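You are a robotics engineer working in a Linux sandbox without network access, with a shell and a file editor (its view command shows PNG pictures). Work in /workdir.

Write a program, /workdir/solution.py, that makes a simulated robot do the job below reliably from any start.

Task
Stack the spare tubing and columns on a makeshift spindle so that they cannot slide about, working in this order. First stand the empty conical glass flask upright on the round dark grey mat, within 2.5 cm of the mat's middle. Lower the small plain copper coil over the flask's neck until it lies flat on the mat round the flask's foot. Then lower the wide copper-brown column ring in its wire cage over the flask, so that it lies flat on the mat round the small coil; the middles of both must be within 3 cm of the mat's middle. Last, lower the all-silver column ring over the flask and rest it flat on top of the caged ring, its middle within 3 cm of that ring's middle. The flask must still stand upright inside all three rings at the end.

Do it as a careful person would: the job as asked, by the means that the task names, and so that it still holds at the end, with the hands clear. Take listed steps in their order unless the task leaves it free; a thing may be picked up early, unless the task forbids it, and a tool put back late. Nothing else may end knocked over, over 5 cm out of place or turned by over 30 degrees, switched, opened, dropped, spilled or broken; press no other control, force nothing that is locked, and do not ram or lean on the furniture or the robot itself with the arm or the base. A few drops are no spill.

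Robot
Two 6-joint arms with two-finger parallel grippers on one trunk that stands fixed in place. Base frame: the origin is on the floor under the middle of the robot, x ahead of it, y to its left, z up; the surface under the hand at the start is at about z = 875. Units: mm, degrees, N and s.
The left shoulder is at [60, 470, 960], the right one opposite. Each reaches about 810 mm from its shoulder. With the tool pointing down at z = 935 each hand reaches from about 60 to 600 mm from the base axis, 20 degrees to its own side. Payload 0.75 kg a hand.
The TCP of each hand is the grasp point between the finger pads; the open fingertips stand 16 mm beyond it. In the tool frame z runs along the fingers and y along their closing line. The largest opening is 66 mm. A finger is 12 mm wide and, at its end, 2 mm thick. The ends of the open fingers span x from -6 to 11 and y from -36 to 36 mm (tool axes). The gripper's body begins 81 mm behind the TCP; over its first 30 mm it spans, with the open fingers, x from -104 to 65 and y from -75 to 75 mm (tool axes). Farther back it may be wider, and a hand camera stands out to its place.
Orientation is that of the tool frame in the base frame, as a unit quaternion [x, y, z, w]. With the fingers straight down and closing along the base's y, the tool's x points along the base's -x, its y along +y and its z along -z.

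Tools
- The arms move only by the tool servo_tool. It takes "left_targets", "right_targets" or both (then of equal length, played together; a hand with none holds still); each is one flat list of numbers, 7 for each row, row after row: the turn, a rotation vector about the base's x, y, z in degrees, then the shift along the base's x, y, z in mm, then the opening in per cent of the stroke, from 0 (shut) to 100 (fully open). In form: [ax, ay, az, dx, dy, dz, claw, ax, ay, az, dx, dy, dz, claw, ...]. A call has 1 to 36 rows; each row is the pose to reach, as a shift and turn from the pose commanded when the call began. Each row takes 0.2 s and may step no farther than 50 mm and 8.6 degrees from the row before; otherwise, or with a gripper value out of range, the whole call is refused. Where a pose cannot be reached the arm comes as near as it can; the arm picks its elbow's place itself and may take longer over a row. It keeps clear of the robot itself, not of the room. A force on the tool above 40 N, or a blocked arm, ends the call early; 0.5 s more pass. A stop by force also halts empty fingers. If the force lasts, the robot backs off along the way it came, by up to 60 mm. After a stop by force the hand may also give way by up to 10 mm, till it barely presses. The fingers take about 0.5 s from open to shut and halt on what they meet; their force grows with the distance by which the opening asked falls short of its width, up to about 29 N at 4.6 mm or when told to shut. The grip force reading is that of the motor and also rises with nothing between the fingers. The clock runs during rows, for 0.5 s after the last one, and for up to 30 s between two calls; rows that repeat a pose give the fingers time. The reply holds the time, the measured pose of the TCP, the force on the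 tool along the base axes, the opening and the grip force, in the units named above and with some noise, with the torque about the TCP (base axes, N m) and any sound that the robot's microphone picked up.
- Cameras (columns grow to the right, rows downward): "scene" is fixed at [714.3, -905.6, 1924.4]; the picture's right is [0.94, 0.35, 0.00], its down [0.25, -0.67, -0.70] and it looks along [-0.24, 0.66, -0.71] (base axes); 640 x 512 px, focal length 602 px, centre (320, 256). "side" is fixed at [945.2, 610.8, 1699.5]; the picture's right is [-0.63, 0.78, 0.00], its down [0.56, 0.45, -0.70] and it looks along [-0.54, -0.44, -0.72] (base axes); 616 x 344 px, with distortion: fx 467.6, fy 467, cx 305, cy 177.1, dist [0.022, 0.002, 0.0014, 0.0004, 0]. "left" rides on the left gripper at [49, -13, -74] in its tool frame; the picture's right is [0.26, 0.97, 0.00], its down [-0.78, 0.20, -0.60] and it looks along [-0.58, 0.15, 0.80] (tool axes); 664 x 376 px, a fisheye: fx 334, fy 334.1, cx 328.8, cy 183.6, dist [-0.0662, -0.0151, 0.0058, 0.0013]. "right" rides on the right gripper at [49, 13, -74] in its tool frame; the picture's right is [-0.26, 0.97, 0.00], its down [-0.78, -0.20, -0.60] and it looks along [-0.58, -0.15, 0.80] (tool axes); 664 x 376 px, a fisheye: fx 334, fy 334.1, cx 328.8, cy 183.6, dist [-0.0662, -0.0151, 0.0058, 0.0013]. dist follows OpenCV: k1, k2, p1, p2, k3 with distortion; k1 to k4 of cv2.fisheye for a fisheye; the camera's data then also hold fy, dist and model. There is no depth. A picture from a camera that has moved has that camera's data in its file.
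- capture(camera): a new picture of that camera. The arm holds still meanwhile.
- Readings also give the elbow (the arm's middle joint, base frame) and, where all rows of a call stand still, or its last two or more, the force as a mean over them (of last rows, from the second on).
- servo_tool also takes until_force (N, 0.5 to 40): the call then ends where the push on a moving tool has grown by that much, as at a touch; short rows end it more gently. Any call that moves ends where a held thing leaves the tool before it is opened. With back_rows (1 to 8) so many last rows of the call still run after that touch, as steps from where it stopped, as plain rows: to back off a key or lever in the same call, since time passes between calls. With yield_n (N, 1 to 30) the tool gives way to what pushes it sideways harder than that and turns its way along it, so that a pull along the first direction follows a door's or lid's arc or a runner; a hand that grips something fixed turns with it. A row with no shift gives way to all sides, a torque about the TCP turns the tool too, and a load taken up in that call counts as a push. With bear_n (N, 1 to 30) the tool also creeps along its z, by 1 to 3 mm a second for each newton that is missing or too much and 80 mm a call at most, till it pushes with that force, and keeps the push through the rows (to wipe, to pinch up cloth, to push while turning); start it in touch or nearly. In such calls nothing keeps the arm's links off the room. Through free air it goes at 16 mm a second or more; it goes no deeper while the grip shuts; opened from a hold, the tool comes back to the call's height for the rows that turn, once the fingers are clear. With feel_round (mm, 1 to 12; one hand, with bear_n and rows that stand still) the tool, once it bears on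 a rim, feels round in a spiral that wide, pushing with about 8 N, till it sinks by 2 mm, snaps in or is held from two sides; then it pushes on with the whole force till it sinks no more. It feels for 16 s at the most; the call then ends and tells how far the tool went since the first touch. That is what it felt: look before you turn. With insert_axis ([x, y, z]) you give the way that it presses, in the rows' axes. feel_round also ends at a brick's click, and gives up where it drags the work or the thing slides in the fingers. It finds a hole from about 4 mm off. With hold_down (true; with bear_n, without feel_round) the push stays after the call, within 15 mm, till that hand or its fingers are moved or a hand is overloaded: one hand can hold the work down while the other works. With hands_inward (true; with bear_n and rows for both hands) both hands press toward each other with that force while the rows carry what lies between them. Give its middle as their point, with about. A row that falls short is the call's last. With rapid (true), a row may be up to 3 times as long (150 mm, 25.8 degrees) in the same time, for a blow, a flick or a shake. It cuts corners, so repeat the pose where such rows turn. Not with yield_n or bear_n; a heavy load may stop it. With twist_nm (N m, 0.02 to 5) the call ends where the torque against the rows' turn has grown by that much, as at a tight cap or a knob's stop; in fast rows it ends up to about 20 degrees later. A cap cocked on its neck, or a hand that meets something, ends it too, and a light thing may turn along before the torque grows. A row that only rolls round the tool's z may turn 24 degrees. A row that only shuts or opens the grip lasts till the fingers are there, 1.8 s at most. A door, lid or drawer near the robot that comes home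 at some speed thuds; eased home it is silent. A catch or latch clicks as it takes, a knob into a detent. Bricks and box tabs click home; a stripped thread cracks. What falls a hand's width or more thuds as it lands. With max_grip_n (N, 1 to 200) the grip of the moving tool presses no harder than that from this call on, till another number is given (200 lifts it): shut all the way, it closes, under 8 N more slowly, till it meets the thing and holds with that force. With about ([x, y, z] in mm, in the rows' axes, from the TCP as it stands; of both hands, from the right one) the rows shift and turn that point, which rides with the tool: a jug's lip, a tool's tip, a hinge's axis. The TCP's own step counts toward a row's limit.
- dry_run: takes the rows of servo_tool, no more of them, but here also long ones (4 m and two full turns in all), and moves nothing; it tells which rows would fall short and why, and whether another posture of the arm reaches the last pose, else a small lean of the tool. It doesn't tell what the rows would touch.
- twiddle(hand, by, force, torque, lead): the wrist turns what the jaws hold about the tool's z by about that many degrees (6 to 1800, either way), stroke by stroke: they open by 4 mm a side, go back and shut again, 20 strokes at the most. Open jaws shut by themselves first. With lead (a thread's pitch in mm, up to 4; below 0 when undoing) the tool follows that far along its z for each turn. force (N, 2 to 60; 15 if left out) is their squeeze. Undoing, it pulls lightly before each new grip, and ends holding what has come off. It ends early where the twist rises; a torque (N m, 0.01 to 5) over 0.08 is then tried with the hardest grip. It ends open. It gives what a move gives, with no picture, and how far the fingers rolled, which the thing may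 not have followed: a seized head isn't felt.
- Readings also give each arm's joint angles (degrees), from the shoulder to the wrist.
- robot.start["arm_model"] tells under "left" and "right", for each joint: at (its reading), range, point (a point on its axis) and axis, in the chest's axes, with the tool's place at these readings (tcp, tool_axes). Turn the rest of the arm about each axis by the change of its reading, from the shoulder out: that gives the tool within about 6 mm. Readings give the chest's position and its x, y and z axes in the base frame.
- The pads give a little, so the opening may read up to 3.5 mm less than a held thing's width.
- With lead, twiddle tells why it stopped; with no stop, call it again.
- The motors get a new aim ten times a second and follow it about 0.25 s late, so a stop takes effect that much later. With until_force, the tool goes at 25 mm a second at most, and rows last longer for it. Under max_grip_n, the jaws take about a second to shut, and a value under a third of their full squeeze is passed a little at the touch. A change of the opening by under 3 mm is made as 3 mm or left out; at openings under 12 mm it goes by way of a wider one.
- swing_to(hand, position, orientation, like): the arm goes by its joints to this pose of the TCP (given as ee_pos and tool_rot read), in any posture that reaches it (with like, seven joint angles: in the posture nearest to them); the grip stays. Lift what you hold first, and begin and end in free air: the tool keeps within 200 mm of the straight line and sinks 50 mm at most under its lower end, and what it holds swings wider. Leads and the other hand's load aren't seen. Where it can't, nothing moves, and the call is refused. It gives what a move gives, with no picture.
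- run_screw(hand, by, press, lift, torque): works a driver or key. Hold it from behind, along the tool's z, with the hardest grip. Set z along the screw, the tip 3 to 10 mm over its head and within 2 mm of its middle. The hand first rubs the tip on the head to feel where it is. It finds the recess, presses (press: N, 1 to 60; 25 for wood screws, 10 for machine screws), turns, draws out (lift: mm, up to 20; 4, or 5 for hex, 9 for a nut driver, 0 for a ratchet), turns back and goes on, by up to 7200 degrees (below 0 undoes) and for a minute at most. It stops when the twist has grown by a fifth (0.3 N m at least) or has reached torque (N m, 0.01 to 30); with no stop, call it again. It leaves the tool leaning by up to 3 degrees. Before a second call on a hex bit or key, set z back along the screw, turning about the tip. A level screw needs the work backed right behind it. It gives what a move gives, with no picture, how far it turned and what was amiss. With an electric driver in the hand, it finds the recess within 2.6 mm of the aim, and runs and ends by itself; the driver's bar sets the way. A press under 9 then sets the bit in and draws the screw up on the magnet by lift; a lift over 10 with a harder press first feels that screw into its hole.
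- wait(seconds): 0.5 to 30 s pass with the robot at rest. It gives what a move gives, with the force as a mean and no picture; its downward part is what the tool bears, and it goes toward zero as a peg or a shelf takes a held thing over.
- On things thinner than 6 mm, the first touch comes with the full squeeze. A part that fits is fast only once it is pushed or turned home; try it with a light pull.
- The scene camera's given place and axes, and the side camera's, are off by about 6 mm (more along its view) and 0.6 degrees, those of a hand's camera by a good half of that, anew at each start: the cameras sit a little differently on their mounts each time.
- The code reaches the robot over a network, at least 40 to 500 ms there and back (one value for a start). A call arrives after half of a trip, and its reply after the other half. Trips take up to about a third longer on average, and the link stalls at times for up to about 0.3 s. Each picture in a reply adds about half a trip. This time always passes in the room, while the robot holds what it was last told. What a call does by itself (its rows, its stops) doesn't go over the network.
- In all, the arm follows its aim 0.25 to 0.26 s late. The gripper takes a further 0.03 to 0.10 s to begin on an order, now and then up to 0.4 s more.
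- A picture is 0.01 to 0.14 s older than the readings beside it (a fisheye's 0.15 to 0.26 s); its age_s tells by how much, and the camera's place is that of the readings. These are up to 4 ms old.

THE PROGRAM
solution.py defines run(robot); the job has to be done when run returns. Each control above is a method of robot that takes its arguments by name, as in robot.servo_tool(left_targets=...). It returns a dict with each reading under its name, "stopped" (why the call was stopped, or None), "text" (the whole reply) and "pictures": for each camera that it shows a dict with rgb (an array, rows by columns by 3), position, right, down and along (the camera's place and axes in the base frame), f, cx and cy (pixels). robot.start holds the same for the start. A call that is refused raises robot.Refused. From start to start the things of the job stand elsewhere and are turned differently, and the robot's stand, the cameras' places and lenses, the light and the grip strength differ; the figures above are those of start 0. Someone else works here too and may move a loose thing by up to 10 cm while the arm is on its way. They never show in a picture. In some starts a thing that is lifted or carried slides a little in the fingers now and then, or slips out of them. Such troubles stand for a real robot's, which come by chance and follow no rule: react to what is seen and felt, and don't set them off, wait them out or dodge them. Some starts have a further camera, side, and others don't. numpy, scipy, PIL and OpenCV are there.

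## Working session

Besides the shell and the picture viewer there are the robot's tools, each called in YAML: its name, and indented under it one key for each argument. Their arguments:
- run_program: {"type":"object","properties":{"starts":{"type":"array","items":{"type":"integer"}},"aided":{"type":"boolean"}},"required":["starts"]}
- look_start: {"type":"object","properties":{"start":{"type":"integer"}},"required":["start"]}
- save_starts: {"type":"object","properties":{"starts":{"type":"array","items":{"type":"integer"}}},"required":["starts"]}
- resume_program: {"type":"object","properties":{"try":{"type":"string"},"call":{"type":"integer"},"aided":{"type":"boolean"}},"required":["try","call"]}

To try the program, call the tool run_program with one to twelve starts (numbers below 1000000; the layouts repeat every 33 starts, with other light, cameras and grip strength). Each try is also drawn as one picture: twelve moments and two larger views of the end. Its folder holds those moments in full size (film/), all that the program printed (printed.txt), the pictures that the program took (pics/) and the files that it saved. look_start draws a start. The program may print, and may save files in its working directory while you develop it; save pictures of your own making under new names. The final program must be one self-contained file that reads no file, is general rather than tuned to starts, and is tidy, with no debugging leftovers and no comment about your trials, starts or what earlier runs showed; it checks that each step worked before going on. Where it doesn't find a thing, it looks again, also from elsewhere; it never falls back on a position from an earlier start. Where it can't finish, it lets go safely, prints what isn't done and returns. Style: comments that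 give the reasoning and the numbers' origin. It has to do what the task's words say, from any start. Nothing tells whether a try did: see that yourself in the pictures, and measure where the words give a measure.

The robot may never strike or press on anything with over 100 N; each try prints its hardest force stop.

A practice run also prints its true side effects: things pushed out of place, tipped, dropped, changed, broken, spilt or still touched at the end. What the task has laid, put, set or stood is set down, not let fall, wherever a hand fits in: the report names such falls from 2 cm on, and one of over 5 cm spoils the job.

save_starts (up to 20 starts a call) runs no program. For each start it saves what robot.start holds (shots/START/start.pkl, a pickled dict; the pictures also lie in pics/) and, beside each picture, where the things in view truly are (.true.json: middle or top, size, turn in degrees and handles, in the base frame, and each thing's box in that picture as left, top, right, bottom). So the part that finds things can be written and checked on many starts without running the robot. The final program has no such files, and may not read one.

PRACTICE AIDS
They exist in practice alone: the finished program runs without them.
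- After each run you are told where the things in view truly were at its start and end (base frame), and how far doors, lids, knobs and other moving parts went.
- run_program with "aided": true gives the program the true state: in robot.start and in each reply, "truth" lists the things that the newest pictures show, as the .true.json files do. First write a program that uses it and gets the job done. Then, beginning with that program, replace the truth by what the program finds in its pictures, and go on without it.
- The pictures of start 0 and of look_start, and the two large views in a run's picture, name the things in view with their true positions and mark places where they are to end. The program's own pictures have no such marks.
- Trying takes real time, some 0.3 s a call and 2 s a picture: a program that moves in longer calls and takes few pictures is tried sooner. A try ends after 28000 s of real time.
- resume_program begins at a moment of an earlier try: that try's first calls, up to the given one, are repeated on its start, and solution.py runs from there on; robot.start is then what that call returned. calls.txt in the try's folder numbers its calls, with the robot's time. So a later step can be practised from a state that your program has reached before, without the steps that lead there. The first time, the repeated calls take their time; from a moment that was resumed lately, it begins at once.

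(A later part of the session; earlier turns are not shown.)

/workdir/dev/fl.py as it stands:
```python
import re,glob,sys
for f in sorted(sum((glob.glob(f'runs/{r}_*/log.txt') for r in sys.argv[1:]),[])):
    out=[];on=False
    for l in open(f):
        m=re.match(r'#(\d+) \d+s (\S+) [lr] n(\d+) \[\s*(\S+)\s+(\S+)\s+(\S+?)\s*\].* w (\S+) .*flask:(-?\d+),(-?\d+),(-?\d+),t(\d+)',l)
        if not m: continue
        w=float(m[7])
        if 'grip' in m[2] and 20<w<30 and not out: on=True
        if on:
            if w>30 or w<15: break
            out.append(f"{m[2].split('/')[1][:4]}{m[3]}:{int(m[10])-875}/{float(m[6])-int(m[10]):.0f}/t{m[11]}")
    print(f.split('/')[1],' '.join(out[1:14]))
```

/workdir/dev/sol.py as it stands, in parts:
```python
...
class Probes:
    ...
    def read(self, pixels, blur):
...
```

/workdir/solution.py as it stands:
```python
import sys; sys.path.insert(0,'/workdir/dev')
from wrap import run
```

```bash
cd /workdir && python dev/fl.py 025; grep -n -E "^#|!!|\*\*" runs/025_start74/log.txt | cut -c1-230 | head -40
```

```text
025_start56 pick3:10/88/t0 trav5:19/88/t0 trav3:16/88/t0 trav3:14/88/t0 trav4:0/104/t1 trav5:12/104/t1 trav5:17/103/t1 trav2:14/103/t1 set_7:10/103/t1 set_2:7/104/t1 set_2:3/102/t1 set_2:3/102/t0
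025_start58 pick3:8/89/t2 trav4:17/88/t1 trav3:3/107/t3 trav4:20/105/t2 trav4:16/106/t1 trav3:16/105/t0 trav2:15/105/t1 set_7:13/105/t1 set_2:12/106/t1 set_2:7/105/t1 set_2:3/106/t1 set_2:3/105/t0
025_start66 pick3:0/98/t0 trav4:16/99/t1
025_start73 pick3:9/87/t1 trav4:17/87/t1 trav3:15/86/t1 trav3:13/87/t0 trav4:2/99/t0 trav4:13/99/t0 trav4:21/99/t1 trav3:15/100/t0 set_7:6/100/t2 set_2:2/101/t2 set_2:2/101/t1
025_start74 pick3:4/88/t1 trav4:18/88/t1 trav3:14/87/t1 trav3:18/87/t1 trav4:24/87/t0
025_start75 pick3:12/87/t1 trav4:13/88/t1 trav3:14/89/t1 trav3:13/89/t1 trav3:12/90/t1 trav3:14/89/t1 trav3:0/104/t0 trav5:10/105/t1 trav4:11/106/t2 set_9:5/107/t3 set_2:2/107/t3 set_2:2/107/t3 set_2:2/107/t4
2:#1 3s survey/park/move r n13 [ 319.8 -469.  1104.5] F [-10.3   1.8  -9.1] w 66.0 0.0 q [ -1 -17  99   1 100 -60]  flask:558,200,875,t0 
3:#2 6s survey/park/move l n11 [ 319.9  469.4 1102.7] F [11.9 -0.6  5. ] w 66.0 0.1 q [ -1 -18 100   1  99 -60]  flask:558,200,875,t0 
5:#5 21s fetch/pick/move l n24 [ 553.6  189.3 1023.3] F [-3.9  0.6  3.8] w 58.0 0.1 q [  37   19   82  -30   45 -134]  flask:558,200,875,t0 
7:#7 23s fetch/pick/settle/move l n2 [ 556.9  197.9 1012.2] F [ 3.8 -1.9  6.8] w 58.0 0.1 q [  37   19   85  -38   44 -129]  flask:558,200,875,t0 
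9:#9 25s fetch/pick/settle/move l n5 [556.4 197.4 962.6] F [ 2.4 -1.7  7. ] w 58.0 0.1 q [  38   22   90  -45   38 -120]  flask:558,200,875,t0 
11:#11 27s fetch/pick/grip l n3 [555.7 196.8 961.9] F [-4.6  3.9  3.5] w 26.5 32.6 q [  38   22   90  -45   38 -120]  flask:558,199,875,t0 
12:#12 28s fetch/pick/move l n3 [555.2 197.1 966.8] F [ -0.2   0.8 -10.8] w 26.5 33.1 q [  38   22   89  -43   40 -122]  flask:557,200,879,t1 
14:#14 30s stack/travel l n4 [535.1 167.3 980.5] F [ 17.1 -14.9  -1.6] w 26.5 32.8 q [  41   20   89  -41   40 -126]  flask:537,169,893,t1 
16:#16 32s stack/travel l n3 [513.4 139.5 975.6] F [ 15.7 -16.3  -0.4] w 26.5 33.1 q [  44   20   90  -42   38 -125]  flask:515,141,889,t1 
18:#18 33s stack/travel l n3 [493.9 112.3 980.3] F [  0.    1.9 -10.7] w 26.5 32.8 q [  48   20   90  -40   38 -128]  flask:496,113,893,t1 
20:#20 35s stack/travel l n4 [475.7  84.7 985.6] F [-5.   4.3 -0.2] w 26.5 33.6 q [  50   20   89  -39   37 -130]  flask:478,85,899,t0 
22:!! injected slide [549.0, 36.0, 897.0] [413.0, -63.0, 876.0]
23:#24 39s stack/travel l n3 [455.1  59.4 985. ] F [-10.9  15.7  -1.3] w 0.0 22.7 q [  54   20   89  -38   36 -131]  flask:549,36,852,t100 
24:!! stack/travel/check_hold the flask is not in the fingers
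25:#26 41s take_stock r n0 [ 321.  -470.2 1105.7] F [-2.   0.3 -0.1] w 66.0 0.1 q [ -1 -17  99   1 100 -60]  flask:549,36,852,t100 
26:#27 43s take_stock/grip l n3 [454.6  57.8 985.3] F [-10.1  14.4  -1. ] w 10.0 0.0 q [  54   20   88  -38   36 -132]  flask:549,36,852,t100 
27:#28 45s take_stock/rise/move l n5 [ 456.5   55.3 1028. ] F [ 0.2  1.7 -9.4] w 10.0 0.1 q [  54   19   82  -32   43 -139]  flask:549,36,852,t100 
28:#29 46s fetch/pick/rise/move l n2 [ 457.    55.2 1035.2] F [ -0.6   0.9 -10.6] w 10.0 0.1 q [  54   19   81  -32   44 -140]  flask:549,36,852,t100 
29:#30 47s fetch/pick/move l n2 [ 454.6   57.2 1037.9] F [ 10.8 -17.   -0.3] w 57.8 0.1 q [  53   17   82  -30   42 -144]  flask:549,36,852,t100 
34:!! fetch/pick/sight/miss the flask is not under the hand
35:#32 50s take_stock r n0 [ 321.  -470.2 1105.5] F [-0.2  0.5 -1.1] w 66.0 0.1 q [ -1 -17  99   1 100 -60]  flask:549,36,852,t100 
36:#33 56s survey/park/move l n28 [ 320.4  470.4 1114.8] F [14.4 -1.5  9.5] w 57.8 0.0 q [  0 -15  96   0 104 -63]  flask:549,36,852,t100 
38:#36 69s sweep/look_down/move l n24 [ 454.7   55.5 1104.3] F [-11.3  17.9  -6.9] w 65.8 0.0 q [  58   27   54  -37   75 -129]  flask:549,36,852,t100 
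43:#38 71s sweep/look_down/move l n4 [ 399.3   89.  1111.8] F [ 10.5 -20.4   7.5] w 65.8 0.1 q [  62   13   75  -40   71 -122]  flask:549,36,852,t100 
48:#40 75s sweep/look_down/move l n10 [ 395.3  289.2 1122.3] F [  9.8 -12.6   5.5] w 65.8 0.1 q [  48  -12  103  -43   71 -114]  flask:549,36,852,t100 
53:#42 78s sweep/look_down/move l n9 [ 397.8  491.  1115. ] F [10.5 -5.9  4.9] w 65.8 0.1 q [  19  -19  110  -43   73 -112]  flask:549,36,852,t100 
58:#44 82s sweep/look_down/make_way/park/move l n16 [ 320.2  469.8 1102.2] F [14.  -0.8  9.1] w 65.8 0.1 q [  0 -16  99   0 101 -63]  flask:549,36,852,t100 
59:#45 88s sweep/look_down/move r n24 [ 396.1  -90.4 1106.6] F [-0.1  0.8  6.1] w 66.0 0.1 q [  61   10   78  -36   66 -121]  flask:549,36,852,t100 
64:#47 91s sweep/look_down/move r n9 [ 395.3 -288.9 1118.8] F [ 9.8 10.9  4.9] w 66.0 0.0 q [  47  -14  105  -41   67 -112]  flask:549,36,852,t100 
69:#49 95s sweep/look_down/move r n9 [ 397.9 -488.3 1114.4] F [11.9  6.1  6.4] w 66.0 0.0 q [  19  -21  112  -42   70 -109]  flask:549,36,852,t100 
74:!!  the flask is nowhere to be seen
75:#51 97s take_stock r n0 [ 397.7 -488.5 1114.1] F [9.8 5.7 5.5] w 66.0 0.0 q [  19  -21  112  -42   70 -109]  flask:549,36,852,t100 
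76:#52 101s survey/park/move r n16 [ 321.3 -470.4 1103. ] F [13.5  0.9  9.5] w 66.0 0.1 q [  1 -18 100  -1  98 -60]  flask:549,36,852,t100 
78:#55 108s sweep/look_down/move l n24 [ 457.1   56.  1103.7] F [-13.7  21.  -10. ] w 65.8 0.1 q [  58   28   52  -37   76 -130]  flask:549,36,852,t100 
83:#57 110s sweep/look_down/move l n4 [ 397.    88.2 1112.9] F [ 10.8 -20.2   7.5] w 65.8 0.0 q [  62   12   75  -40   70 -122]  flask:549,36,852,t100 
88:#59 114s sweep/look_down/move l n10 [ 397.4  289.4 1122.7] F [ 10.1 -12.4   5.8] w 65.8 0.0 q [  48  -12  103  -43   71 -114]  flask:549,36,852,t100 
93:#61 117s sweep/look_down/move l n9 [ 398.2  488.  1114.3] F [11.8 -7.1  7.4] w 65.8 0.0 q [  20  -19  110  -44   73 -111]  flask:549,36,852,t100 
98:#63 122s sweep/look_down/make_way/park/move l n16 [ 319.9  472.7 1102.3] F [13.9 -1.3  9.2] w 65.8 0.2 q [ -1 -16  99   1 101 -64]  flask:549,36,852,t100 
99:#64 127s sweep/look_down/move r n24 [ 397.6  -88.8 1105.3] F [ 0.4 -0.8  4.5] w 66.0 0.0 q [  61   11   78  -37   67 -120]  flask:549,36,852,t100 
104:#66 130s sweep/look_down/move r n10 [ 396.8 -289.6 1120.2] F [8.4 9.5 2.6] w 66.0 0.2 q [  47  -14  104  -41   67 -113]  flask:549,36,852,t100 
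```

```bash
cd /workdir && mv dev/provoke.json dev/provoke_slide.json && cp dev/sol.py dev/sol_026.py && cp dev/sol.py solution.py && python -c "import ast;ast.parse(open('solution.py').read())" && awk 'length>120' solution.py | wc -l
```

```text
0
```

run_program:
  starts: [100,101,102,103,104,105,106,107,108,109,110,111]

```text
start 100: the program ran to its end; ended at 180 s after 120 calls; force stops 0; side effects: none; picture: runs/026_start100/film.png
truly, at the start (base frame, mm): conical flask middle [473.0, 232.0, 928.0], turned 56.0 degrees; mouse mat middle [390.0, 0.0, 876.0], turned -90.0 degrees; tubing coil middle [330.0, 180.0, 883.0], turned 74.0 degrees; capillary column middle [447.0, 455.0, 892.0], turned -90.0 degrees; packed column middle [399.0, -282.0, 892.0], turned -58.0 degrees; crimping ram middle [630.0, -360.0, 1028.0], slid to -0.0 (shut 0.0, open 45.0); sample reader scan key middle [593.0, -618.0, 898.0], slid to -0.0 (shut 0.0, open 2.0); crimping press lever middle [633.0, -405.0, 1242.0], turned to -0.0 degrees (shut 0.0, open 65.0); sample reader middle [665.0, -580.0, 950.0], turned -90.0 degrees; bench cloth middle [377.0, -782.0, 876.0], its own corners [[266.0, -668.0, 876.0], [261.0, -885.0, 877.0], [481.0, -892.0, 876.0], [486.0, -674.0, 877.0]], 100% lying open; used vial pot middle [550.0, -770.0, 930.0], turned -90.0 degrees; vial upper drawer middle [440.0, -265.0, 734.0], slid to 0.0 (shut 0.0, open 360.0); crimp cap middle [580.0, -160.0, 958.0], turned -90.0 degrees; centrifuge tube middle [594.0, 258.0, 938.0], turned -90.0 degrees; centrifuge tube middle [594.0, 362.0, 938.0], turned -90.0 degrees; headspace vial middle [580.0, -160.0, 918.0], turned -90.0 degrees
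truly, at the end (base frame, mm): conical flask middle [394.0, 0.0, 931.0], turned 37.0 degrees; mouse mat middle [390.0, 0.0, 876.0], turned -90.0 degrees; tubing coil middle [393.0, 3.0, 886.0], turned 6.0 degrees; capillary column middle [392.0, 4.0, 895.0], turned 167.0 degrees; packed column middle [394.0, 6.0, 929.0], turned 9.0 degrees; crimping ram middle [630.0, -360.0, 1028.0], slid to -0.0 (shut 0.0, open 45.0); centrifuge tube middle [594.0, 362.0, 938.0], turned -90.0 degrees; crimping press lever middle [633.0, -405.0, 1242.0], turned to -0.0 degrees (shut 0.0, open 65.0); vortex mixer speed dial middle [595.0, 558.0, 911.0], turned to 0.0 degrees (shut 0.0, open 240.0); sample reader scan key middle [593.0, -618.0, 898.0], slid to -0.0 (shut 0.0, open 2.0); marker pen middle [555.0, 660.0, 884.0], turned -86.0 degrees; centrifuge tube middle [646.0, 362.0, 938.0], turned -90.0 degrees; centrifuge tube middle [594.0, 258.0, 938.0], turned -90.0 degrees; bench cloth middle [377.0, -782.0, 876.0], its own corners [[266.0, -668.0, 876.0], [261.0, -885.0, 877.0], [481.0, -892.0, 876.0], [486.0, -674.0, 877.0]], 100% lying open; sample prep upper drawer middle [440.0, 510.0, 734.0], slid to 0.0 (shut 0.0, open 360.0); tube rack middle [620.0, 310.0, 905.0], turned -90.0 degrees
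truly, parts that move: crimping ram slides from 0 (shut) to 45 (open) mm: -0 at the start, -0 to -0 on the way, -0 at the end; sample reader scan key slides from 0 (shut) to 2 (open) mm: -0 at the start, -0 to -0 on the way, -0 at the end; crimping press lever turns from 0 (shut) to 65 (open) degrees: -0 at the start, -0 to -0 on the way, -0 at the end; vial upper drawer slides from 0 (shut) to 360 (open) mm: 0 at the start, 0 to 0 on the way, 0 at the end; vortex mixer speed dial turns from 0 (shut) to 240 (open) degrees: 0 at the start, 0 to 0 on the way, 0 at the end; sample prep upper drawer slides from 0 (shut) to 360 (open) mm: 0 at the start, 0 to 0 on the way, 0 at the end; vortex mixer cup slides from 0 (shut) to 3 (open) mm: -0 at the start, -0 to -0 on the way, -0 at the end; block heater power switch turns from 0 (shut) to 20 (open) degrees: -0 at the start, -0 to -0 on the way, -0 at the end
The stack stands.

start 101: the program ran to its end; ended at 196 s after 128 calls; force stops 0; side effects: none; picture: runs/026_start101/film.png
truly, at the start (base frame, mm): conical flask middle [514.0, 233.0, 928.0], turned 11.0 degrees; mouse mat middle [377.0, -18.0, 876.0], turned -173.0 degrees; tubing coil middle [317.0, 204.0, 883.0], turned -77.0 degrees; capillary column middle [361.0, 485.0, 892.0], turned 5.0 degrees; packed column middle [363.0, -304.0, 892.0], turned 121.0 degrees; centrifuge tube middle [594.0, 362.0, 938.0], turned -90.0 degrees; centrifuge tube middle [594.0, 258.0, 938.0], turned -90.0 degrees; centrifuge tube middle [646.0, 362.0, 938.0], turned -90.0 degrees; tube rack middle [620.0, 310.0, 905.0], turned -90.0 degrees; crimp cap middle [580.0, -80.0, 958.0], turned -90.0 degrees; centrifuge tube middle [646.0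, 258.0, 938.0], turned -90.0 degrees; crimp cap middle [580.0, -120.0, 958.0], turned -90.0 degrees; autosampler vial middle [568.0, 25.0, 896.0], turned -90.0 degrees; headspace vial middle [580.0, -80.0, 918.0], turned -90.0 degrees; vortex mixer speed dial middle [595.0, 558.0, 911.0], turned to 0.0 degrees (shut 0.0, open 240.0); crimp cap middle [580.0, -160.0, 958.0], turned -90.0 degrees
truly, at the end (base frame, mm): conical flask middle [374.0, -19.0, 931.0], turned -37.0 degrees; mouse mat middle [377.0, -18.0, 876.0], turned -173.0 degrees; tubing coil middle [370.0, -14.0, 886.0], turned -123.0 degrees; capillary column middle [368.0, -14.0, 895.0], turned -128.0 degrees; packed column middle [368.0, -12.0, 929.0], turned -158.0 degrees; crimping ram middle [630.0, -360.0, 1028.0], slid to -0.0 (shut 0.0, open 45.0); centrifuge tube middle [594.0, 362.0, 938.0], turned -90.0 degrees; crimping press lever middle [633.0, -405.0, 1242.0], turned to -0.0 degrees (shut 0.0, open 65.0); vortex mixer speed dial middle [595.0, 558.0, 911.0], turned to 0.0 degrees (shut 0.0, open 240.0); sample reader scan key middle [593.0, -618.0, 898.0], slid to -0.0 (shut 0.0, open 2.0); marker pen middle [555.0, 660.0, 884.0], turned -86.0 degrees; centrifuge tube middle [646.0, 362.0, 938.0], turned -90.0 degrees; centrifuge tube middle [594.0, 258.0, 938.0], turned -90.0 degrees; bench cloth middle [377.0, -782.0, 876.0], its own corners [[266.0, -668.0, 876.0], [261.0, -885.0, 877.0], [481.0, -892.0, 876.0], [486.0, -674.0, 877.0]], 100% lying open; tube rack middle [620.0, 310.0, 905.0], turned -90.0 degrees; block heater power switch middle [574.0, 720.0, 919.0], turned to -0.0 degrees (shut 0.0, open 20.0)
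truly, parts that move: vortex mixer speed dial turns from 0 (shut) to 240 (open) degrees: 0 at the start, 0 to 0 on the way, 0 at the end; crimping ram slides from 0 (shut) to 45 (open) mm: -0 at the start, -0 to -0 on the way, -0 at the end; crimping press lever turns from 0 (shut) to 65 (open) degrees: -0 at the start, -0 to -0 on the way, -0 at the end; sample prep upper drawer slides from 0 (shut) to 360 (open) mm: 0 at the start, 0 to 0 on the way, 0 at the end; block heater power switch turns from 0 (shut) to 20 (open) degrees: -0 at the start, -0 to -0 on the way, -0 at the end; vortex mixer cup slides from 0 (shut) to 3 (open) mm: -0 at the start, -0 to -0 on the way, -0 at the end; sample reader scan key slides from 0 (shut) to 2 (open) mm: -0 at the start, -0 to -0 on the way, -0 at the end; sample prep lower drawer slides from 0 (shut) to 360 (open) mm: 0 at the start, 0 to 0 on the way, 0 at the end
The stack stands.

start 102: the program ran to its end; ended at 260 s after 143 calls; force stops 0; side effects: none; picture: runs/026_start102/film.png
truly, at the start (base frame, mm): conical flask middle [469.0, 241.0, 928.0], turned 159.0 degrees; mouse mat middle [424.0, -54.0, 876.0], turned 10.0 degrees; tubing coil middle [325.0, 191.0, 883.0], turned -70.0 degrees; capillary column middle [452.0, 480.0, 892.0], turned 85.0 degrees; packed column middle [445.0, -302.0, 892.0], turned -2.0 degrees; crimp cap middle [580.0, -80.0, 958.0], turned -90.0 degrees; crimp cap middle [580.0, -120.0, 958.0], turned -90.0 degrees; headspace vial middle [580.0, -80.0, 918.0], turned -90.0 degrees; autosampler vial middle [568.0, 25.0, 896.0], turned -90.0 degrees; crimp cap middle [580.0, -160.0, 958.0], turned -90.0 degrees; headspace vial middle [580.0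, -120.0, 918.0], turned -90.0 degrees; autosampler vial middle [568.0, 91.0, 896.0], turned -90.0 degrees; headspace vial middle [580.0, -160.0, 918.0], turned -90.0 degrees; centrifuge tube middle [594.0, 258.0, 938.0], turned -90.0 degrees; centrifuge tube middle [594.0, 362.0, 938.0], turned -90.0 degrees; autosampler vial middle [568.0, 135.0, 896.0], turned -90.0 degrees
truly, at the end (base frame, mm): conical flask middle [423.0, -57.0, 931.0], turned 89.0 degrees; mouse mat middle [424.0, -54.0, 876.0], turned 10.0 degrees; tubing coil middle [420.0, -52.0, 886.0], turned -137.0 degrees; capillary column middle [419.0, -51.0, 895.0], turned -35.0 degrees; packed column middle [421.0, -52.0, 929.0], turned 45.0 degrees; crimping ram middle [630.0, -360.0, 1028.0], slid to -0.0 (shut 0.0, open 45.0); centrifuge tube middle [594.0, 362.0, 938.0], turned -90.0 degrees; crimping press lever middle [633.0, -405.0, 1242.0], turned to -0.0 degrees (shut 0.0, open 65.0); vortex mixer speed dial middle [595.0, 558.0, 911.0], turned to 0.0 degrees (shut 0.0, open 240.0); sample reader scan key middle [593.0, -618.0, 898.0], slid to -0.0 (shut 0.0, open 2.0); marker pen middle [555.0, 660.0, 884.0], turned -86.0 degrees; centrifuge tube middle [646.0, 362.0, 938.0], turned -90.0 degrees; centrifuge tube middle [594.0, 258.0, 938.0], turned -90.0 degrees; bench cloth middle [377.0, -782.0, 876.0], its own corners [[266.0, -668.0, 876.0], [261.0, -885.0, 877.0], [481.0, -892.0, 876.0], [486.0, -674.0, 877.0]], 100% lying open; tube rack middle [620.0, 310.0, 905.0], turned -90.0 degrees; block heater power switch middle [574.0, 720.0, 919.0], turned to -0.0 degrees (shut 0.0, open 20.0)
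truly, parts that move: crimping ram slides from 0 (shut) to 45 (open) mm: -0 at the start, -0 to -0 on the way, -0 at the end; crimping press lever turns from 0 (shut) to 65 (open) degrees: -0 at the start, -0 to -0 on the way, -0 at the end; sample reader scan key slides from 0 (shut) to 2 (open) mm: -0 at the start, -0 to -0 on the way, -0 at the end; vortex mixer speed dial turns from 0 (shut) to 240 (open) degrees: 0 at the start, 0 to 0 on the way, 0 at the end; sample prep upper drawer slides from 0 (shut) to 360 (open) mm: 0 at the start, 0 to 0 on the way, 0 at the end; vortex mixer cup slides from 0 (shut) to 3 (open) mm: -0 at the start, -0 to -0 on the way, -0 at the end; block heater power switch turns from 0 (shut) to 20 (open) degrees: -0 at the start, -0 to -0 on the way, -0 at the end; sample prep lower drawer slides from 0 (shut) to 360 (open) mm: 0 at the start, 0 to 0 on the way, 0 at the end
Setback: the left arm was stopped: stopped in row 10 (left hand): the held thing left the tool; the commanded pose is now the measured one
The stack stands.

start 103: the program ran to its end; ended at 209 s after 136 calls; force stops 0; side effects: none; picture: runs/026_start103/film.png
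truly, at the start (base frame, mm): conical flask middle [522.0, 127.0, 928.0], turned 116.0 degrees; mouse mat middle [427.0, -125.0, 876.0], turned -176.0 degrees; tubing coil middle [373.0, 106.0, 883.0], turned 49.0 degrees; capillary column middle [398.0, 343.0, 892.0], turned 116.0 degrees; packed column middle [440.0, -452.0, 892.0], turned -119.0 degrees; centrifuge tube middle [644.0, 158.0, 938.0], turned -90.0 degrees; centrifuge tube middle [644.0, 262.0, 938.0], turned -90.0 degrees; autosampler vial middle [618.0, 35.0, 896.0], turned -90.0 degrees; crimp cap middle [630.0, -180.0, 958.0], turned -90.0 degrees; autosampler vial middle [618.0, -75.0, 896.0], turned -90.0 degrees; autosampler vial middle [618.0, -9.0, 896.0], turned -90.0 degrees; crimp cap middle [630.0, -220.0, 958.0], turned -90.0 degrees; tube rack middle [670.0, 210.0, 905.0], turned -90.0 degrees; headspace vial middle [630.0, -180.0, 918.0], turned -90.0 degrees; centrifuge tube middle [696.0, 158.0, 938.0], turned -90.0 degrees; centrifuge tube middle [696.0, 262.0, 938.0], turned -90.0 degrees
truly, at the end (base frame, mm): conical flask middle [427.0, -126.0, 931.0], turned 84.0 degrees; mouse mat middle [427.0, -125.0, 876.0], turned -176.0 degrees; tubing coil middle [421.0, -124.0, 886.0], turned 39.0 degrees; capillary column middle [418.0, -124.0, 895.0], turned 75.0 degrees; packed column middle [421.0, -122.0, 929.0], turned -41.0 degrees; crimping ram middle [680.0, -460.0, 1028.0], slid to -0.0 (shut 0.0, open 45.0); marker pen middle [605.0, 560.0, 884.0], turned -86.0 degrees; vortex mixer speed dial middle [645.0, 458.0, 911.0], turned to 0.0 degrees (shut 0.0, open 240.0); crimping press lever middle [683.0, -505.0, 1242.0], turned to -0.0 degrees (shut 0.0, open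 65.0); block heater power switch middle [624.0, 620.0, 919.0], turned to -0.0 degrees (shut 0.0, open 20.0); crimp cap middle [630.0, -260.0, 958.0], turned -90.0 degrees; block heater heat dial middle [614.0, 668.0, 917.0], turned to 0.0 degrees (shut 0.0, open 270.0); headspace vial middle [630.0, -260.0, 918.0], turned -90.0 degrees; centrifuge tube middle [644.0, 262.0, 938.0], turned -90.0 degrees; vial upper drawer middle [490.0, -365.0, 734.0], slid to 0.0 (shut 0.0, open 360.0); crimp cap middle [630.0, -220.0, 958.0], turned -90.0 degrees
truly, parts that move: crimping ram slides from 0 (shut) to 45 (open) mm: -0 at the start, -0 to -0 on the way, -0 at the end; crimping press lever turns from 0 (shut) to 65 (open) degrees: -0 at the start, -0 to -0 on the way, -0 at the end; vortex mixer speed dial turns from 0 (shut) to 240 (open) degrees: 0 at the start, 0 to 0 on the way, 0 at the end; block heater power switch turns from 0 (shut) to 20 (open) degrees: -0 at the start, -0 to -0 on the way, -0 at the end; block heater heat dial turns from 0 (shut) to 270 (open) degrees: 0 at the start, 0 to 0 on the way, 0 at the end; sample prep upper drawer slides from 0 (shut) to 360 (open) mm: 0 at the start, 0 to 0 on the way, 0 at the end; vial upper drawer slides from 0 (shut) to 360 (open) mm: 0 at the start, 0 to 0 on the way, 0 at the end; sample prep lower drawer slides from 0 (shut) to 360 (open) mm: 0 at the start, 0 to 0 on the way, 0 at the end
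The stack stands.

start 104: the program ran to its end; ended at 388 s after 199 calls; force stops 0; side effects: none; picture: runs/026_start104/film.png
truly, at the start (base frame, mm): conical flask middle [458.0, 83.0, 928.0], turned 92.0 degrees; mouse mat middle [426.0, -145.0, 876.0], turned -89.0 degrees; tubing coil middle [315.0, 165.0, 883.0], turned -77.0 degrees; capillary column middle [446.0, 406.0, 892.0], turned 176.0 degrees; packed column middle [436.0, -402.0, 892.0], turned -153.0 degrees; centrifuge tube middle [594.0, 208.0, 938.0], turned -90.0 degrees; centrifuge tube middle [594.0, 312.0, 938.0], turned -90.0 degrees; autosampler vial middle [568.0, 85.0, 896.0], turned -90.0 degrees; centrifuge tube middle [646.0, 208.0, 938.0], turned -90.0 degrees; tube rack middle [620.0, 260.0, 905.0], turned -90.0 degrees; crimp cap middle [580.0, -130.0, 958.0], turned -90.0 degrees; autosampler vial middle [568.0, 41.0, 896.0], turned -90.0 degrees; centrifuge tube middle [646.0, 312.0, 938.0], turned -90.0 degrees; crimp cap middle [580.0, -170.0, 958.0], turned -90.0 degrees; autosampler vial middle [612.0, 85.0, 896.0], turned -90.0 degrees; autosampler vial middle [568.0, -25.0, 896.0], turned -90.0 degrees
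truly, at the end (base frame, mm): conical flask middle [428.0, -146.0, 931.0], turned 55.0 degrees; mouse mat middle [426.0, -145.0, 876.0], turned -89.0 degrees; tubing coil middle [426.0, -149.0, 886.0], turned -112.0 degrees; capillary column middle [426.0, -150.0, 895.0], turned 115.0 degrees; packed column middle [429.0, -148.0, 929.0], turned -117.0 degrees; crimping ram middle [630.0, -410.0, 1028.0], slid to -0.0 (shut 0.0, open 45.0); crimping press lever middle [633.0, -455.0, 1242.0], turned to -0.0 degrees (shut 0.0, open 65.0); vortex mixer speed dial middle [595.0, 508.0, 911.0], turned to 0.0 degrees (shut 0.0, open 240.0); marker pen middle [555.0, 610.0, 884.0], turned -86.0 degrees; centrifuge tube middle [594.0, 312.0, 938.0], turned -90.0 degrees; block heater power switch middle [574.0, 670.0, 919.0], turned to -0.0 degrees (shut 0.0, open 20.0); sample reader scan key middle [593.0, -668.0, 898.0], slid to -0.0 (shut 0.0, open 2.0); crimp cap middle [580.0, -210.0, 958.0], turned -90.0 degrees; block heater heat dial middle [564.0, 718.0, 917.0], turned to 0.0 degrees (shut 0.0, open 270.0); centrifuge tube middle [646.0, 312.0, 938.0], turned -90.0 degrees; vortex mixer cup middle [700.0, 480.0, 973.0], slid to -0.0 (shut 0.0, open 3.0)
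truly, parts that move: crimping ram slides from 0 (shut) to 45 (open) mm: -0 at the start, -0 to -0 on the way, -0 at the end; crimping press lever turns from 0 (shut) to 65 (open) degrees: -0 at the start, -0 to -0 on the way, -0 at the end; vortex mixer speed dial turns from 0 (shut) to 240 (open) degrees: 0 at the start, 0 to 0 on the way, 0 at the end; block heater power switch turns from 0 (shut) to 20 (open) degrees: -0 at the start, -0 to -0 on the way, -0 at the end; sample prep upper drawer slides from 0 (shut) to 360 (open) mm: 0 at the start, 0 to 0 on the way, 0 at the end; sample reader scan key slides from 0 (shut) to 2 (open) mm: -0 at the start, -0 to -0 on the way, -0 at the end; block heater heat dial turns from 0 (shut) to 270 (open) degrees: 0 at the start, 0 to 0 on the way, 0 at the end; vortex mixer cup slides from 0 (shut) to 3 (open) mm: -0 at the start, -0 to -0 on the way, -0 at the end
Setback: the flask is not under the hand
The stack stands.

start 105: the program ran to its end; ended at 194 s after 120 calls; force stops 0; side effects: none; picture: runs/026_start105/film.png
truly, at the start (base frame, mm): conical flask middle [478.0, 221.0, 928.0], turned 111.0 degrees; mouse mat middle [404.0, -15.0, 876.0], turned -80.0 degrees; tubing coil middle [346.0, 197.0, 883.0], turned 48.0 degrees; capillary column middle [419.0, 396.0, 892.0], turned 21.0 degrees; packed column middle [367.0, -404.0, 892.0], turned -4.0 degrees; centrifuge tube middle [594.0, 312.0, 938.0], turned -90.0 degrees; centrifuge tube middle [594.0, 208.0, 938.0], turned -90.0 degrees; centrifuge tube middle [646.0, 312.0, 938.0], turned -90.0 degrees; tube rack middle [620.0, 260.0, 905.0], turned -90.0 degrees; centrifuge tube middle [646.0, 208.0, 938.0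], turned -90.0 degrees; autosampler vial middle [568.0, -25.0, 896.0], turned -90.0 degrees; crimp cap middle [580.0, -130.0, 958.0], turned -90.0 degrees; autosampler vial middle [568.0, 41.0, 896.0], turned -90.0 degrees; vortex mixer cup middle [700.0, 480.0, 973.0], slid to -0.0 (shut 0.0, open 3.0); crimp cap middle [580.0, -170.0, 958.0], turned -90.0 degrees; headspace vial middle [580.0, -130.0, 918.0], turned -90.0 degrees
truly, at the end (base frame, mm): conical flask middle [407.0, -11.0, 931.0], turned 47.0 degrees; mouse mat middle [404.0, -15.0, 876.0], turned -80.0 degrees; tubing coil middle [407.0, -7.0, 886.0], turned -3.0 degrees; capillary column middle [406.0, -6.0, 895.0], turned -82.0 degrees; packed column middle [407.0, -4.0, 929.0], turned 111.0 degrees; crimping ram middle [630.0, -410.0, 1028.0], slid to -0.0 (shut 0.0, open 45.0); crimping press lever middle [633.0, -455.0, 1242.0], turned to -0.0 degrees (shut 0.0, open 65.0); vortex mixer speed dial middle [595.0, 508.0, 911.0], turned to 0.0 degrees (shut 0.0, open 240.0); marker pen middle [555.0, 610.0, 884.0], turned -86.0 degrees; centrifuge tube middle [594.0, 312.0, 938.0], turned -90.0 degrees; crimp cap middle [580.0, -210.0, 958.0], turned -90.0 degrees; block heater heat dial middle [564.0, 718.0, 917.0], turned to 0.0 degrees (shut 0.0, open 270.0); sample reader scan key middle [593.0, -668.0, 898.0], slid to -0.0 (shut 0.0, open 2.0); centrifuge tube middle [646.0, 312.0, 938.0], turned -90.0 degrees; vortex mixer cup middle [700.0, 480.0, 973.0], slid to -0.0 (shut 0.0, open 3.0); headspace vial middle [580.0, -210.0, 918.0], turned -90.0 degrees
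truly, parts that move: vortex mixer cup slides from 0 (shut) to 3 (open) mm: -0 at the start, -0 to -0 on the way, -0 at the end; crimping ram slides from 0 (shut) to 45 (open) mm: -0 at the start, -0 to -0 on the way, -0 at the end; crimping press lever turns from 0 (shut) to 65 (open) degrees: -0 at the start, -0 to -0 on the way, -0 at the end; sample prep upper drawer slides from 0 (shut) to 360 (open) mm: 0 at the start, 0 to 0 on the way, 0 at the end; block heater heat dial turns from 0 (shut) to 270 (open) degrees: 0 at the start, 0 to 0 on the way, 0 at the end; sample reader scan key slides from 0 (shut) to 2 (open) mm: -0 at the start, -0 to -0 on the way, -0 at the end; vortex mixer speed dial turns from 0 (shut) to 240 (open) degrees: 0 at the start, 0 to 0 on the way, 0 at the end; block heater power switch turns from 0 (shut) to 20 (open) degrees: -0 at the start, -0 to -0 on the way, -0 at the end
The stack stands.

start 106: the program ran to its end; ended at 199 s after 120 calls; force stops 0; side effects: none; picture: runs/026_start106/film.png
truly, at the start (base frame, mm): conical flask middle [500.0, 188.0, 928.0], turned 140.0 degrees; mouse mat middle [433.0, -40.0, 876.0], turned -90.0 degrees; tubing coil middle [356.0, 127.0, 883.0], turned 98.0 degrees; capillary column middle [433.0, 355.0, 892.0], turned 178.0 degrees; packed column middle [341.0, -326.0, 892.0], turned -33.0 degrees; autosampler vial middle [568.0, -25.0, 896.0], turned -90.0 degrees; crimp cap middle [580.0, -130.0, 958.0], turned -90.0 degrees; autosampler vial middle [568.0, 41.0, 896.0], turned -90.0 degrees; block heater heat dial middle [564.0, 718.0, 917.0], turned to 0.0 degrees (shut 0.0, open 270.0); autosampler vial middle [568.0, 85.0, 896.0], turned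 -90.0 degrees; crimp cap middle [580.0, -170.0, 958.0], turned -90.0 degrees; headspace vial middle [580.0, -130.0, 918.0], turned -90.0 degrees; vial rack middle [590.0, 30.0, 885.0], turned -90.0 degrees; block heater power switch middle [574.0, 670.0, 919.0], turned to -0.0 degrees (shut 0.0, open 20.0); headspace vial middle [580.0, -170.0, 918.0], turned -90.0 degrees; crimp cap middle [580.0, -210.0, 958.0], turned -90.0 degrees
truly, at the end (base frame, mm): conical flask middle [433.0, -40.0, 931.0], turned 95.0 degrees; mouse mat middle [432.0, -42.0, 876.0], turned -91.0 degrees; tubing coil middle [430.0, -37.0, 886.0], turned 93.0 degrees; capillary column middle [429.0, -36.0, 895.0], turned 92.0 degrees; packed column middle [432.0, -34.0, 929.0], turned 58.0 degrees; crimping ram middle [630.0, -410.0, 1028.0], slid to -0.0 (shut 0.0, open 45.0); crimping press lever middle [633.0, -455.0, 1242.0], turned to -0.0 degrees (shut 0.0, open 65.0); vortex mixer speed dial middle [595.0, 508.0, 911.0], turned to 0.0 degrees (shut 0.0, open 240.0); marker pen middle [555.0, 610.0, 884.0], turned -86.0 degrees; centrifuge tube middle [594.0, 312.0, 938.0], turned -90.0 degrees; block heater power switch middle [574.0, 670.0, 919.0], turned to -0.0 degrees (shut 0.0, open 20.0); crimp cap middle [580.0, -210.0, 958.0], turned -90.0 degrees; sample reader scan key middle [593.0, -668.0, 898.0], slid to -0.0 (shut 0.0, open 2.0); block heater heat dial middle [564.0, 718.0, 917.0], turned to 0.0 degrees (shut 0.0, open 270.0); centrifuge tube middle [646.0, 312.0, 938.0], turned -90.0 degrees; vortex mixer cup middle [700.0, 480.0, 973.0], slid to -0.0 (shut 0.0, open 3.0)
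truly, parts that move: block heater heat dial turns from 0 (shut) to 270 (open) degrees: 0 at the start, 0 to 0 on the way, 0 at the end; block heater power switch turns from 0 (shut) to 20 (open) degrees: -0 at the start, -0 to -0 on the way, -0 at the end; crimping ram slides from 0 (shut) to 45 (open) mm: -0 at the start, -0 to -0 on the way, -0 at the end; crimping press lever turns from 0 (shut) to 65 (open) degrees: -0 at the start, -0 to -0 on the way, -0 at the end; vial upper drawer slides from 0 (shut) to 360 (open) mm: 0 at the start, 0 to 0 on the way, 0 at the end; vortex mixer speed dial turns from 0 (shut) to 240 (open) degrees: 0 at the start, 0 to 0 on the way, 0 at the end; sample prep upper drawer slides from 0 (shut) to 360 (open) mm: 0 at the start, 0 to 0 on the way, 0 at the end; vortex mixer cup slides from 0 (shut) to 3 (open) mm: -0 at the start, -0 to -0 on the way, -0 at the end
The stack stands.

start 107: the program ran to its end; ended at 270 s after 157 calls; force stops 0; side effects: none; picture: runs/026_start107/film.png
truly, at the start (base frame, mm): conical flask middle [558.0, 200.0, 928.0], turned 151.0 degrees; mouse mat middle [413.0, -63.0, 876.0], turned 0.0 degrees; tubing coil middle [421.0, 111.0, 883.0], turned -96.0 degrees; capillary column middle [447.0, 421.0, 892.0], turned -160.0 degrees; packed column middle [508.0, -397.0, 892.0], turned -29.0 degrees; centrifuge tube middle [644.0, 312.0, 938.0], turned -90.0 degrees; centrifuge tube middle [644.0, 208.0, 938.0], turned -90.0 degrees; crimp cap middle [630.0, -130.0, 958.0], turned -90.0 degrees; crimp cap middle [630.0, -170.0, 958.0], turned -90.0 degrees; tube rack middle [670.0, 260.0, 905.0], turned -90.0 degrees; centrifuge tube middle [696.0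, 312.0, 938.0], turned -90.0 degrees; autosampler vial middle [618.0, -25.0, 896.0], turned -90.0 degrees; headspace vial middle [630.0, -130.0, 918.0], turned -90.0 degrees; centrifuge tube middle [696.0, 208.0, 938.0], turned -90.0 degrees; crimp cap middle [630.0, -210.0, 958.0], turned -90.0 degrees; autosampler vial middle [618.0, 85.0, 896.0], turned -90.0 degrees
truly, at the end (base frame, mm): conical flask middle [408.0, -67.0, 931.0], turned 101.0 degrees; mouse mat middle [413.0, -63.0, 876.0], turned 0.0 degrees; tubing coil middle [405.0, -64.0, 886.0], turned -134.0 degrees; capillary column middle [405.0, -64.0, 895.0], turned 103.0 degrees; packed column middle [406.0, -63.0, 929.0], turned 35.0 degrees; crimping ram middle [680.0, -410.0, 1028.0], slid to -0.0 (shut 0.0, open 45.0); crimping press lever middle [683.0, -455.0, 1242.0], turned to -0.0 degrees (shut 0.0, open 65.0); vortex mixer speed dial middle [645.0, 508.0, 911.0], turned to 0.0 degrees (shut 0.0, open 240.0); marker pen middle [605.0, 610.0, 884.0], turned -86.0 degrees; centrifuge tube middle [644.0, 312.0, 938.0], turned -90.0 degrees; sample prep upper drawer middle [490.0, 460.0, 734.0], slid to 0.0 (shut 0.0, open 360.0); crimp cap middle [630.0, -210.0, 958.0], turned -90.0 degrees; sample reader scan key middle [643.0, -668.0, 898.0], slid to -0.0 (shut 0.0, open 2.0); block heater heat dial middle [614.0, 718.0, 917.0], turned to 0.0 degrees (shut 0.0, open 270.0); vial upper drawer middle [490.0, -315.0, 734.0], slid to 0.0 (shut 0.0, open 360.0); bench cloth middle [427.0, -832.0, 876.0], its own corners [[316.0, -718.0, 876.0], [311.0, -935.0, 877.0], [531.0, -942.0, 876.0], [536.0, -724.0, 877.0]], 100% lying open
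truly, parts that move: crimping ram slides from 0 (shut) to 45 (open) mm: -0 at the start, -0 to -0 on the way, -0 at the end; crimping press lever turns from 0 (shut) to 65 (open) degrees: -0 at the start, -0 to -0 on the way, -0 at the end; vortex mixer speed dial turns from 0 (shut) to 240 (open) degrees: 0 at the start, 0 to 0 on the way, 0 at the end; sample prep upper drawer slides from 0 (shut) to 360 (open) mm: 0 at the start, 0 to 0 on the way, 0 at the end; block heater heat dial turns from 0 (shut) to 270 (open) degrees: 0 at the start, 0 to 0 on the way, 0 at the end; sample reader scan key slides from 0 (shut) to 2 (open) mm: -0 at the start, -0 to -0 on the way, -0 at the end; vial upper drawer slides from 0 (shut) to 360 (open) mm: 0 at the start, 0 to 0 on the way, 0 at the end; block heater power switch turns from 0 (shut) to 20 (open) degrees: -0 at the start, -0 to -0 on the way, -0 at the end
Setback: the flask is not under the hand
Setback: the left arm was stopped: stopped in row 7 (left hand): the held thing left the tool; the commanded pose is now the measured one
The stack stands.

start 108: the program ran to its end; ended at 191 s after 126 calls; force stops 0; side effects: none; picture: runs/026_start108/film.png
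truly, at the start (base frame, mm): conical flask middle [496.0, 194.0, 928.0], turned 126.0 degrees; mouse mat middle [350.0, -75.0, 876.0], turned 176.0 degrees; tubing coil middle [369.0, 173.0, 883.0], turned -21.0 degrees; capillary column middle [380.0, 368.0, 892.0], turned -166.0 degrees; packed column middle [455.0, -449.0, 892.0], turned 21.0 degrees; centrifuge tube middle [594.0, 262.0, 938.0], turned -90.0 degrees; centrifuge tube middle [594.0, 158.0, 938.0], turned -90.0 degrees; autosampler vial middle [568.0, -75.0, 896.0], turned -90.0 degrees; autosampler vial middle [568.0, -9.0, 896.0], turned -90.0 degrees; crimp cap middle [580.0, -180.0, 958.0], turned -90.0 degrees; autosampler vial middle [568.0, 35.0, 896.0], turned -90.0 degrees; centrifuge tube middle [646.0, 262.0, 938.0], turned -90.0 degrees; tube rack middle [620.0, 210.0, 905.0], turned -90.0 degrees; headspace vial middle [580.0, -180.0, 918.0], turned -90.0 degrees; vial rack middle [590.0, -20.0, 885.0], turned -90.0 degrees; crimp cap middle [580.0, -220.0, 958.0], turned -90.0 degrees
truly, at the end (base frame, mm): conical flask middle [349.0, -75.0, 931.0], turned 66.0 degrees; mouse mat middle [350.0, -75.0, 876.0], turned 176.0 degrees; tubing coil middle [347.0, -72.0, 886.0], turned -49.0 degrees; capillary column middle [346.0, -73.0, 895.0], turned 92.0 degrees; packed column middle [350.0, -69.0, 929.0], turned 66.0 degrees; crimping ram middle [630.0, -460.0, 1028.0], slid to -0.0 (shut 0.0, open 45.0); marker pen middle [555.0, 560.0, 884.0], turned -86.0 degrees; vortex mixer speed dial middle [595.0, 458.0, 911.0], turned to 0.0 degrees (shut 0.0, open 240.0); crimping press lever middle [633.0, -505.0, 1242.0], turned to -0.0 degrees (shut 0.0, open 65.0); block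 heater power switch middle [574.0, 620.0, 919.0], turned to -0.0 degrees (shut 0.0, open 20.0); block heater heat dial middle [564.0, 668.0, 917.0], turned to 0.0 degrees (shut 0.0, open 270.0); crimp cap middle [580.0, -260.0, 958.0], turned -90.0 degrees; centrifuge tube middle [594.0, 262.0, 938.0], turned -90.0 degrees; headspace vial middle [580.0, -260.0, 918.0], turned -90.0 degrees; crimp cap middle [580.0, -220.0, 958.0], turned -90.0 degrees; vortex mixer cup middle [700.0, 430.0, 973.0], slid to -0.0 (shut 0.0, open 3.0)
truly, parts that move: crimping ram slides from 0 (shut) to 45 (open) mm: -0 at the start, -0 to -0 on the way, -0 at the end; crimping press lever turns from 0 (shut) to 65 (open) degrees: -0 at the start, -0 to -0 on the way, -0 at the end; vortex mixer speed dial turns from 0 (shut) to 240 (open) degrees: 0 at the start, 0 to 0 on the way, 0 at the end; block heater power switch turns from 0 (shut) to 20 (open) degrees: -0 at the start, -0 to -0 on the way, -0 at the end; block heater heat dial turns from 0 (shut) to 270 (open) degrees: 0 at the start, 0 to 0 on the way, 0 at the end; sample prep upper drawer slides from 0 (shut) to 360 (open) mm: 0 at the start, 0 to 0 on the way, 0 at the end; sample prep lower drawer slides from 0 (shut) to 360 (open) mm: 0 at the start, 0 to 0 on the way, 0 at the end; vortex mixer cup slides from 0 (shut) to 3 (open) mm: -0 at the start, -0 to -0 on the way, -0 at the end
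The stack stands.

start 109: the program ran to its end; ended at 173 s after 123 calls; force stops 0; side effects: none; picture: runs/026_start109/film.png
truly, at the start (base frame, mm): conical flask middle [477.0, 200.0, 928.0], turned 37.0 degrees; mouse mat middle [390.0, 0.0, 876.0], turned -90.0 degrees; tubing coil middle [324.0, 180.0, 883.0], turned 105.0 degrees; capillary column middle [368.0, 470.0, 892.0], turned -2.0 degrees; packed column middle [416.0, -242.0, 892.0], turned -11.0 degrees; crimping ram middle [630.0, -360.0, 1028.0], slid to -0.0 (shut 0.0, open 45.0); sample reader scan key middle [593.0, -618.0, 898.0], slid to -0.0 (shut 0.0, open 2.0); crimping press lever middle [633.0, -405.0, 1242.0], turned to -0.0 degrees (shut 0.0, open 65.0); centrifuge tube middle [594.0, 362.0, 938.0], turned -90.0 degrees; sample reader middle [665.0, -580.0, 950.0], turned -90.0 degrees; centrifuge tube middle [594.0, 258.0, 938.0], turned -90.0 degrees; bench cloth middle [377.0, -782.0, 876.0], its own corners [[266.0, -668.0, 876.0], [261.0, -885.0, 877.0], [481.0, -892.0, 876.0], [486.0, -674.0, 877.0]], 100% lying open; used vial pot middle [550.0, -770.0, 930.0], turned -90.0 degrees; vial upper drawer middle [440.0, -265.0, 734.0], slid to 0.0 (shut 0.0, open 360.0); crimp cap middle [580.0, -160.0, 958.0], turned -90.0 degrees; centrifuge tube middle [646.0, 362.0, 938.0], turned -90.0 degrees
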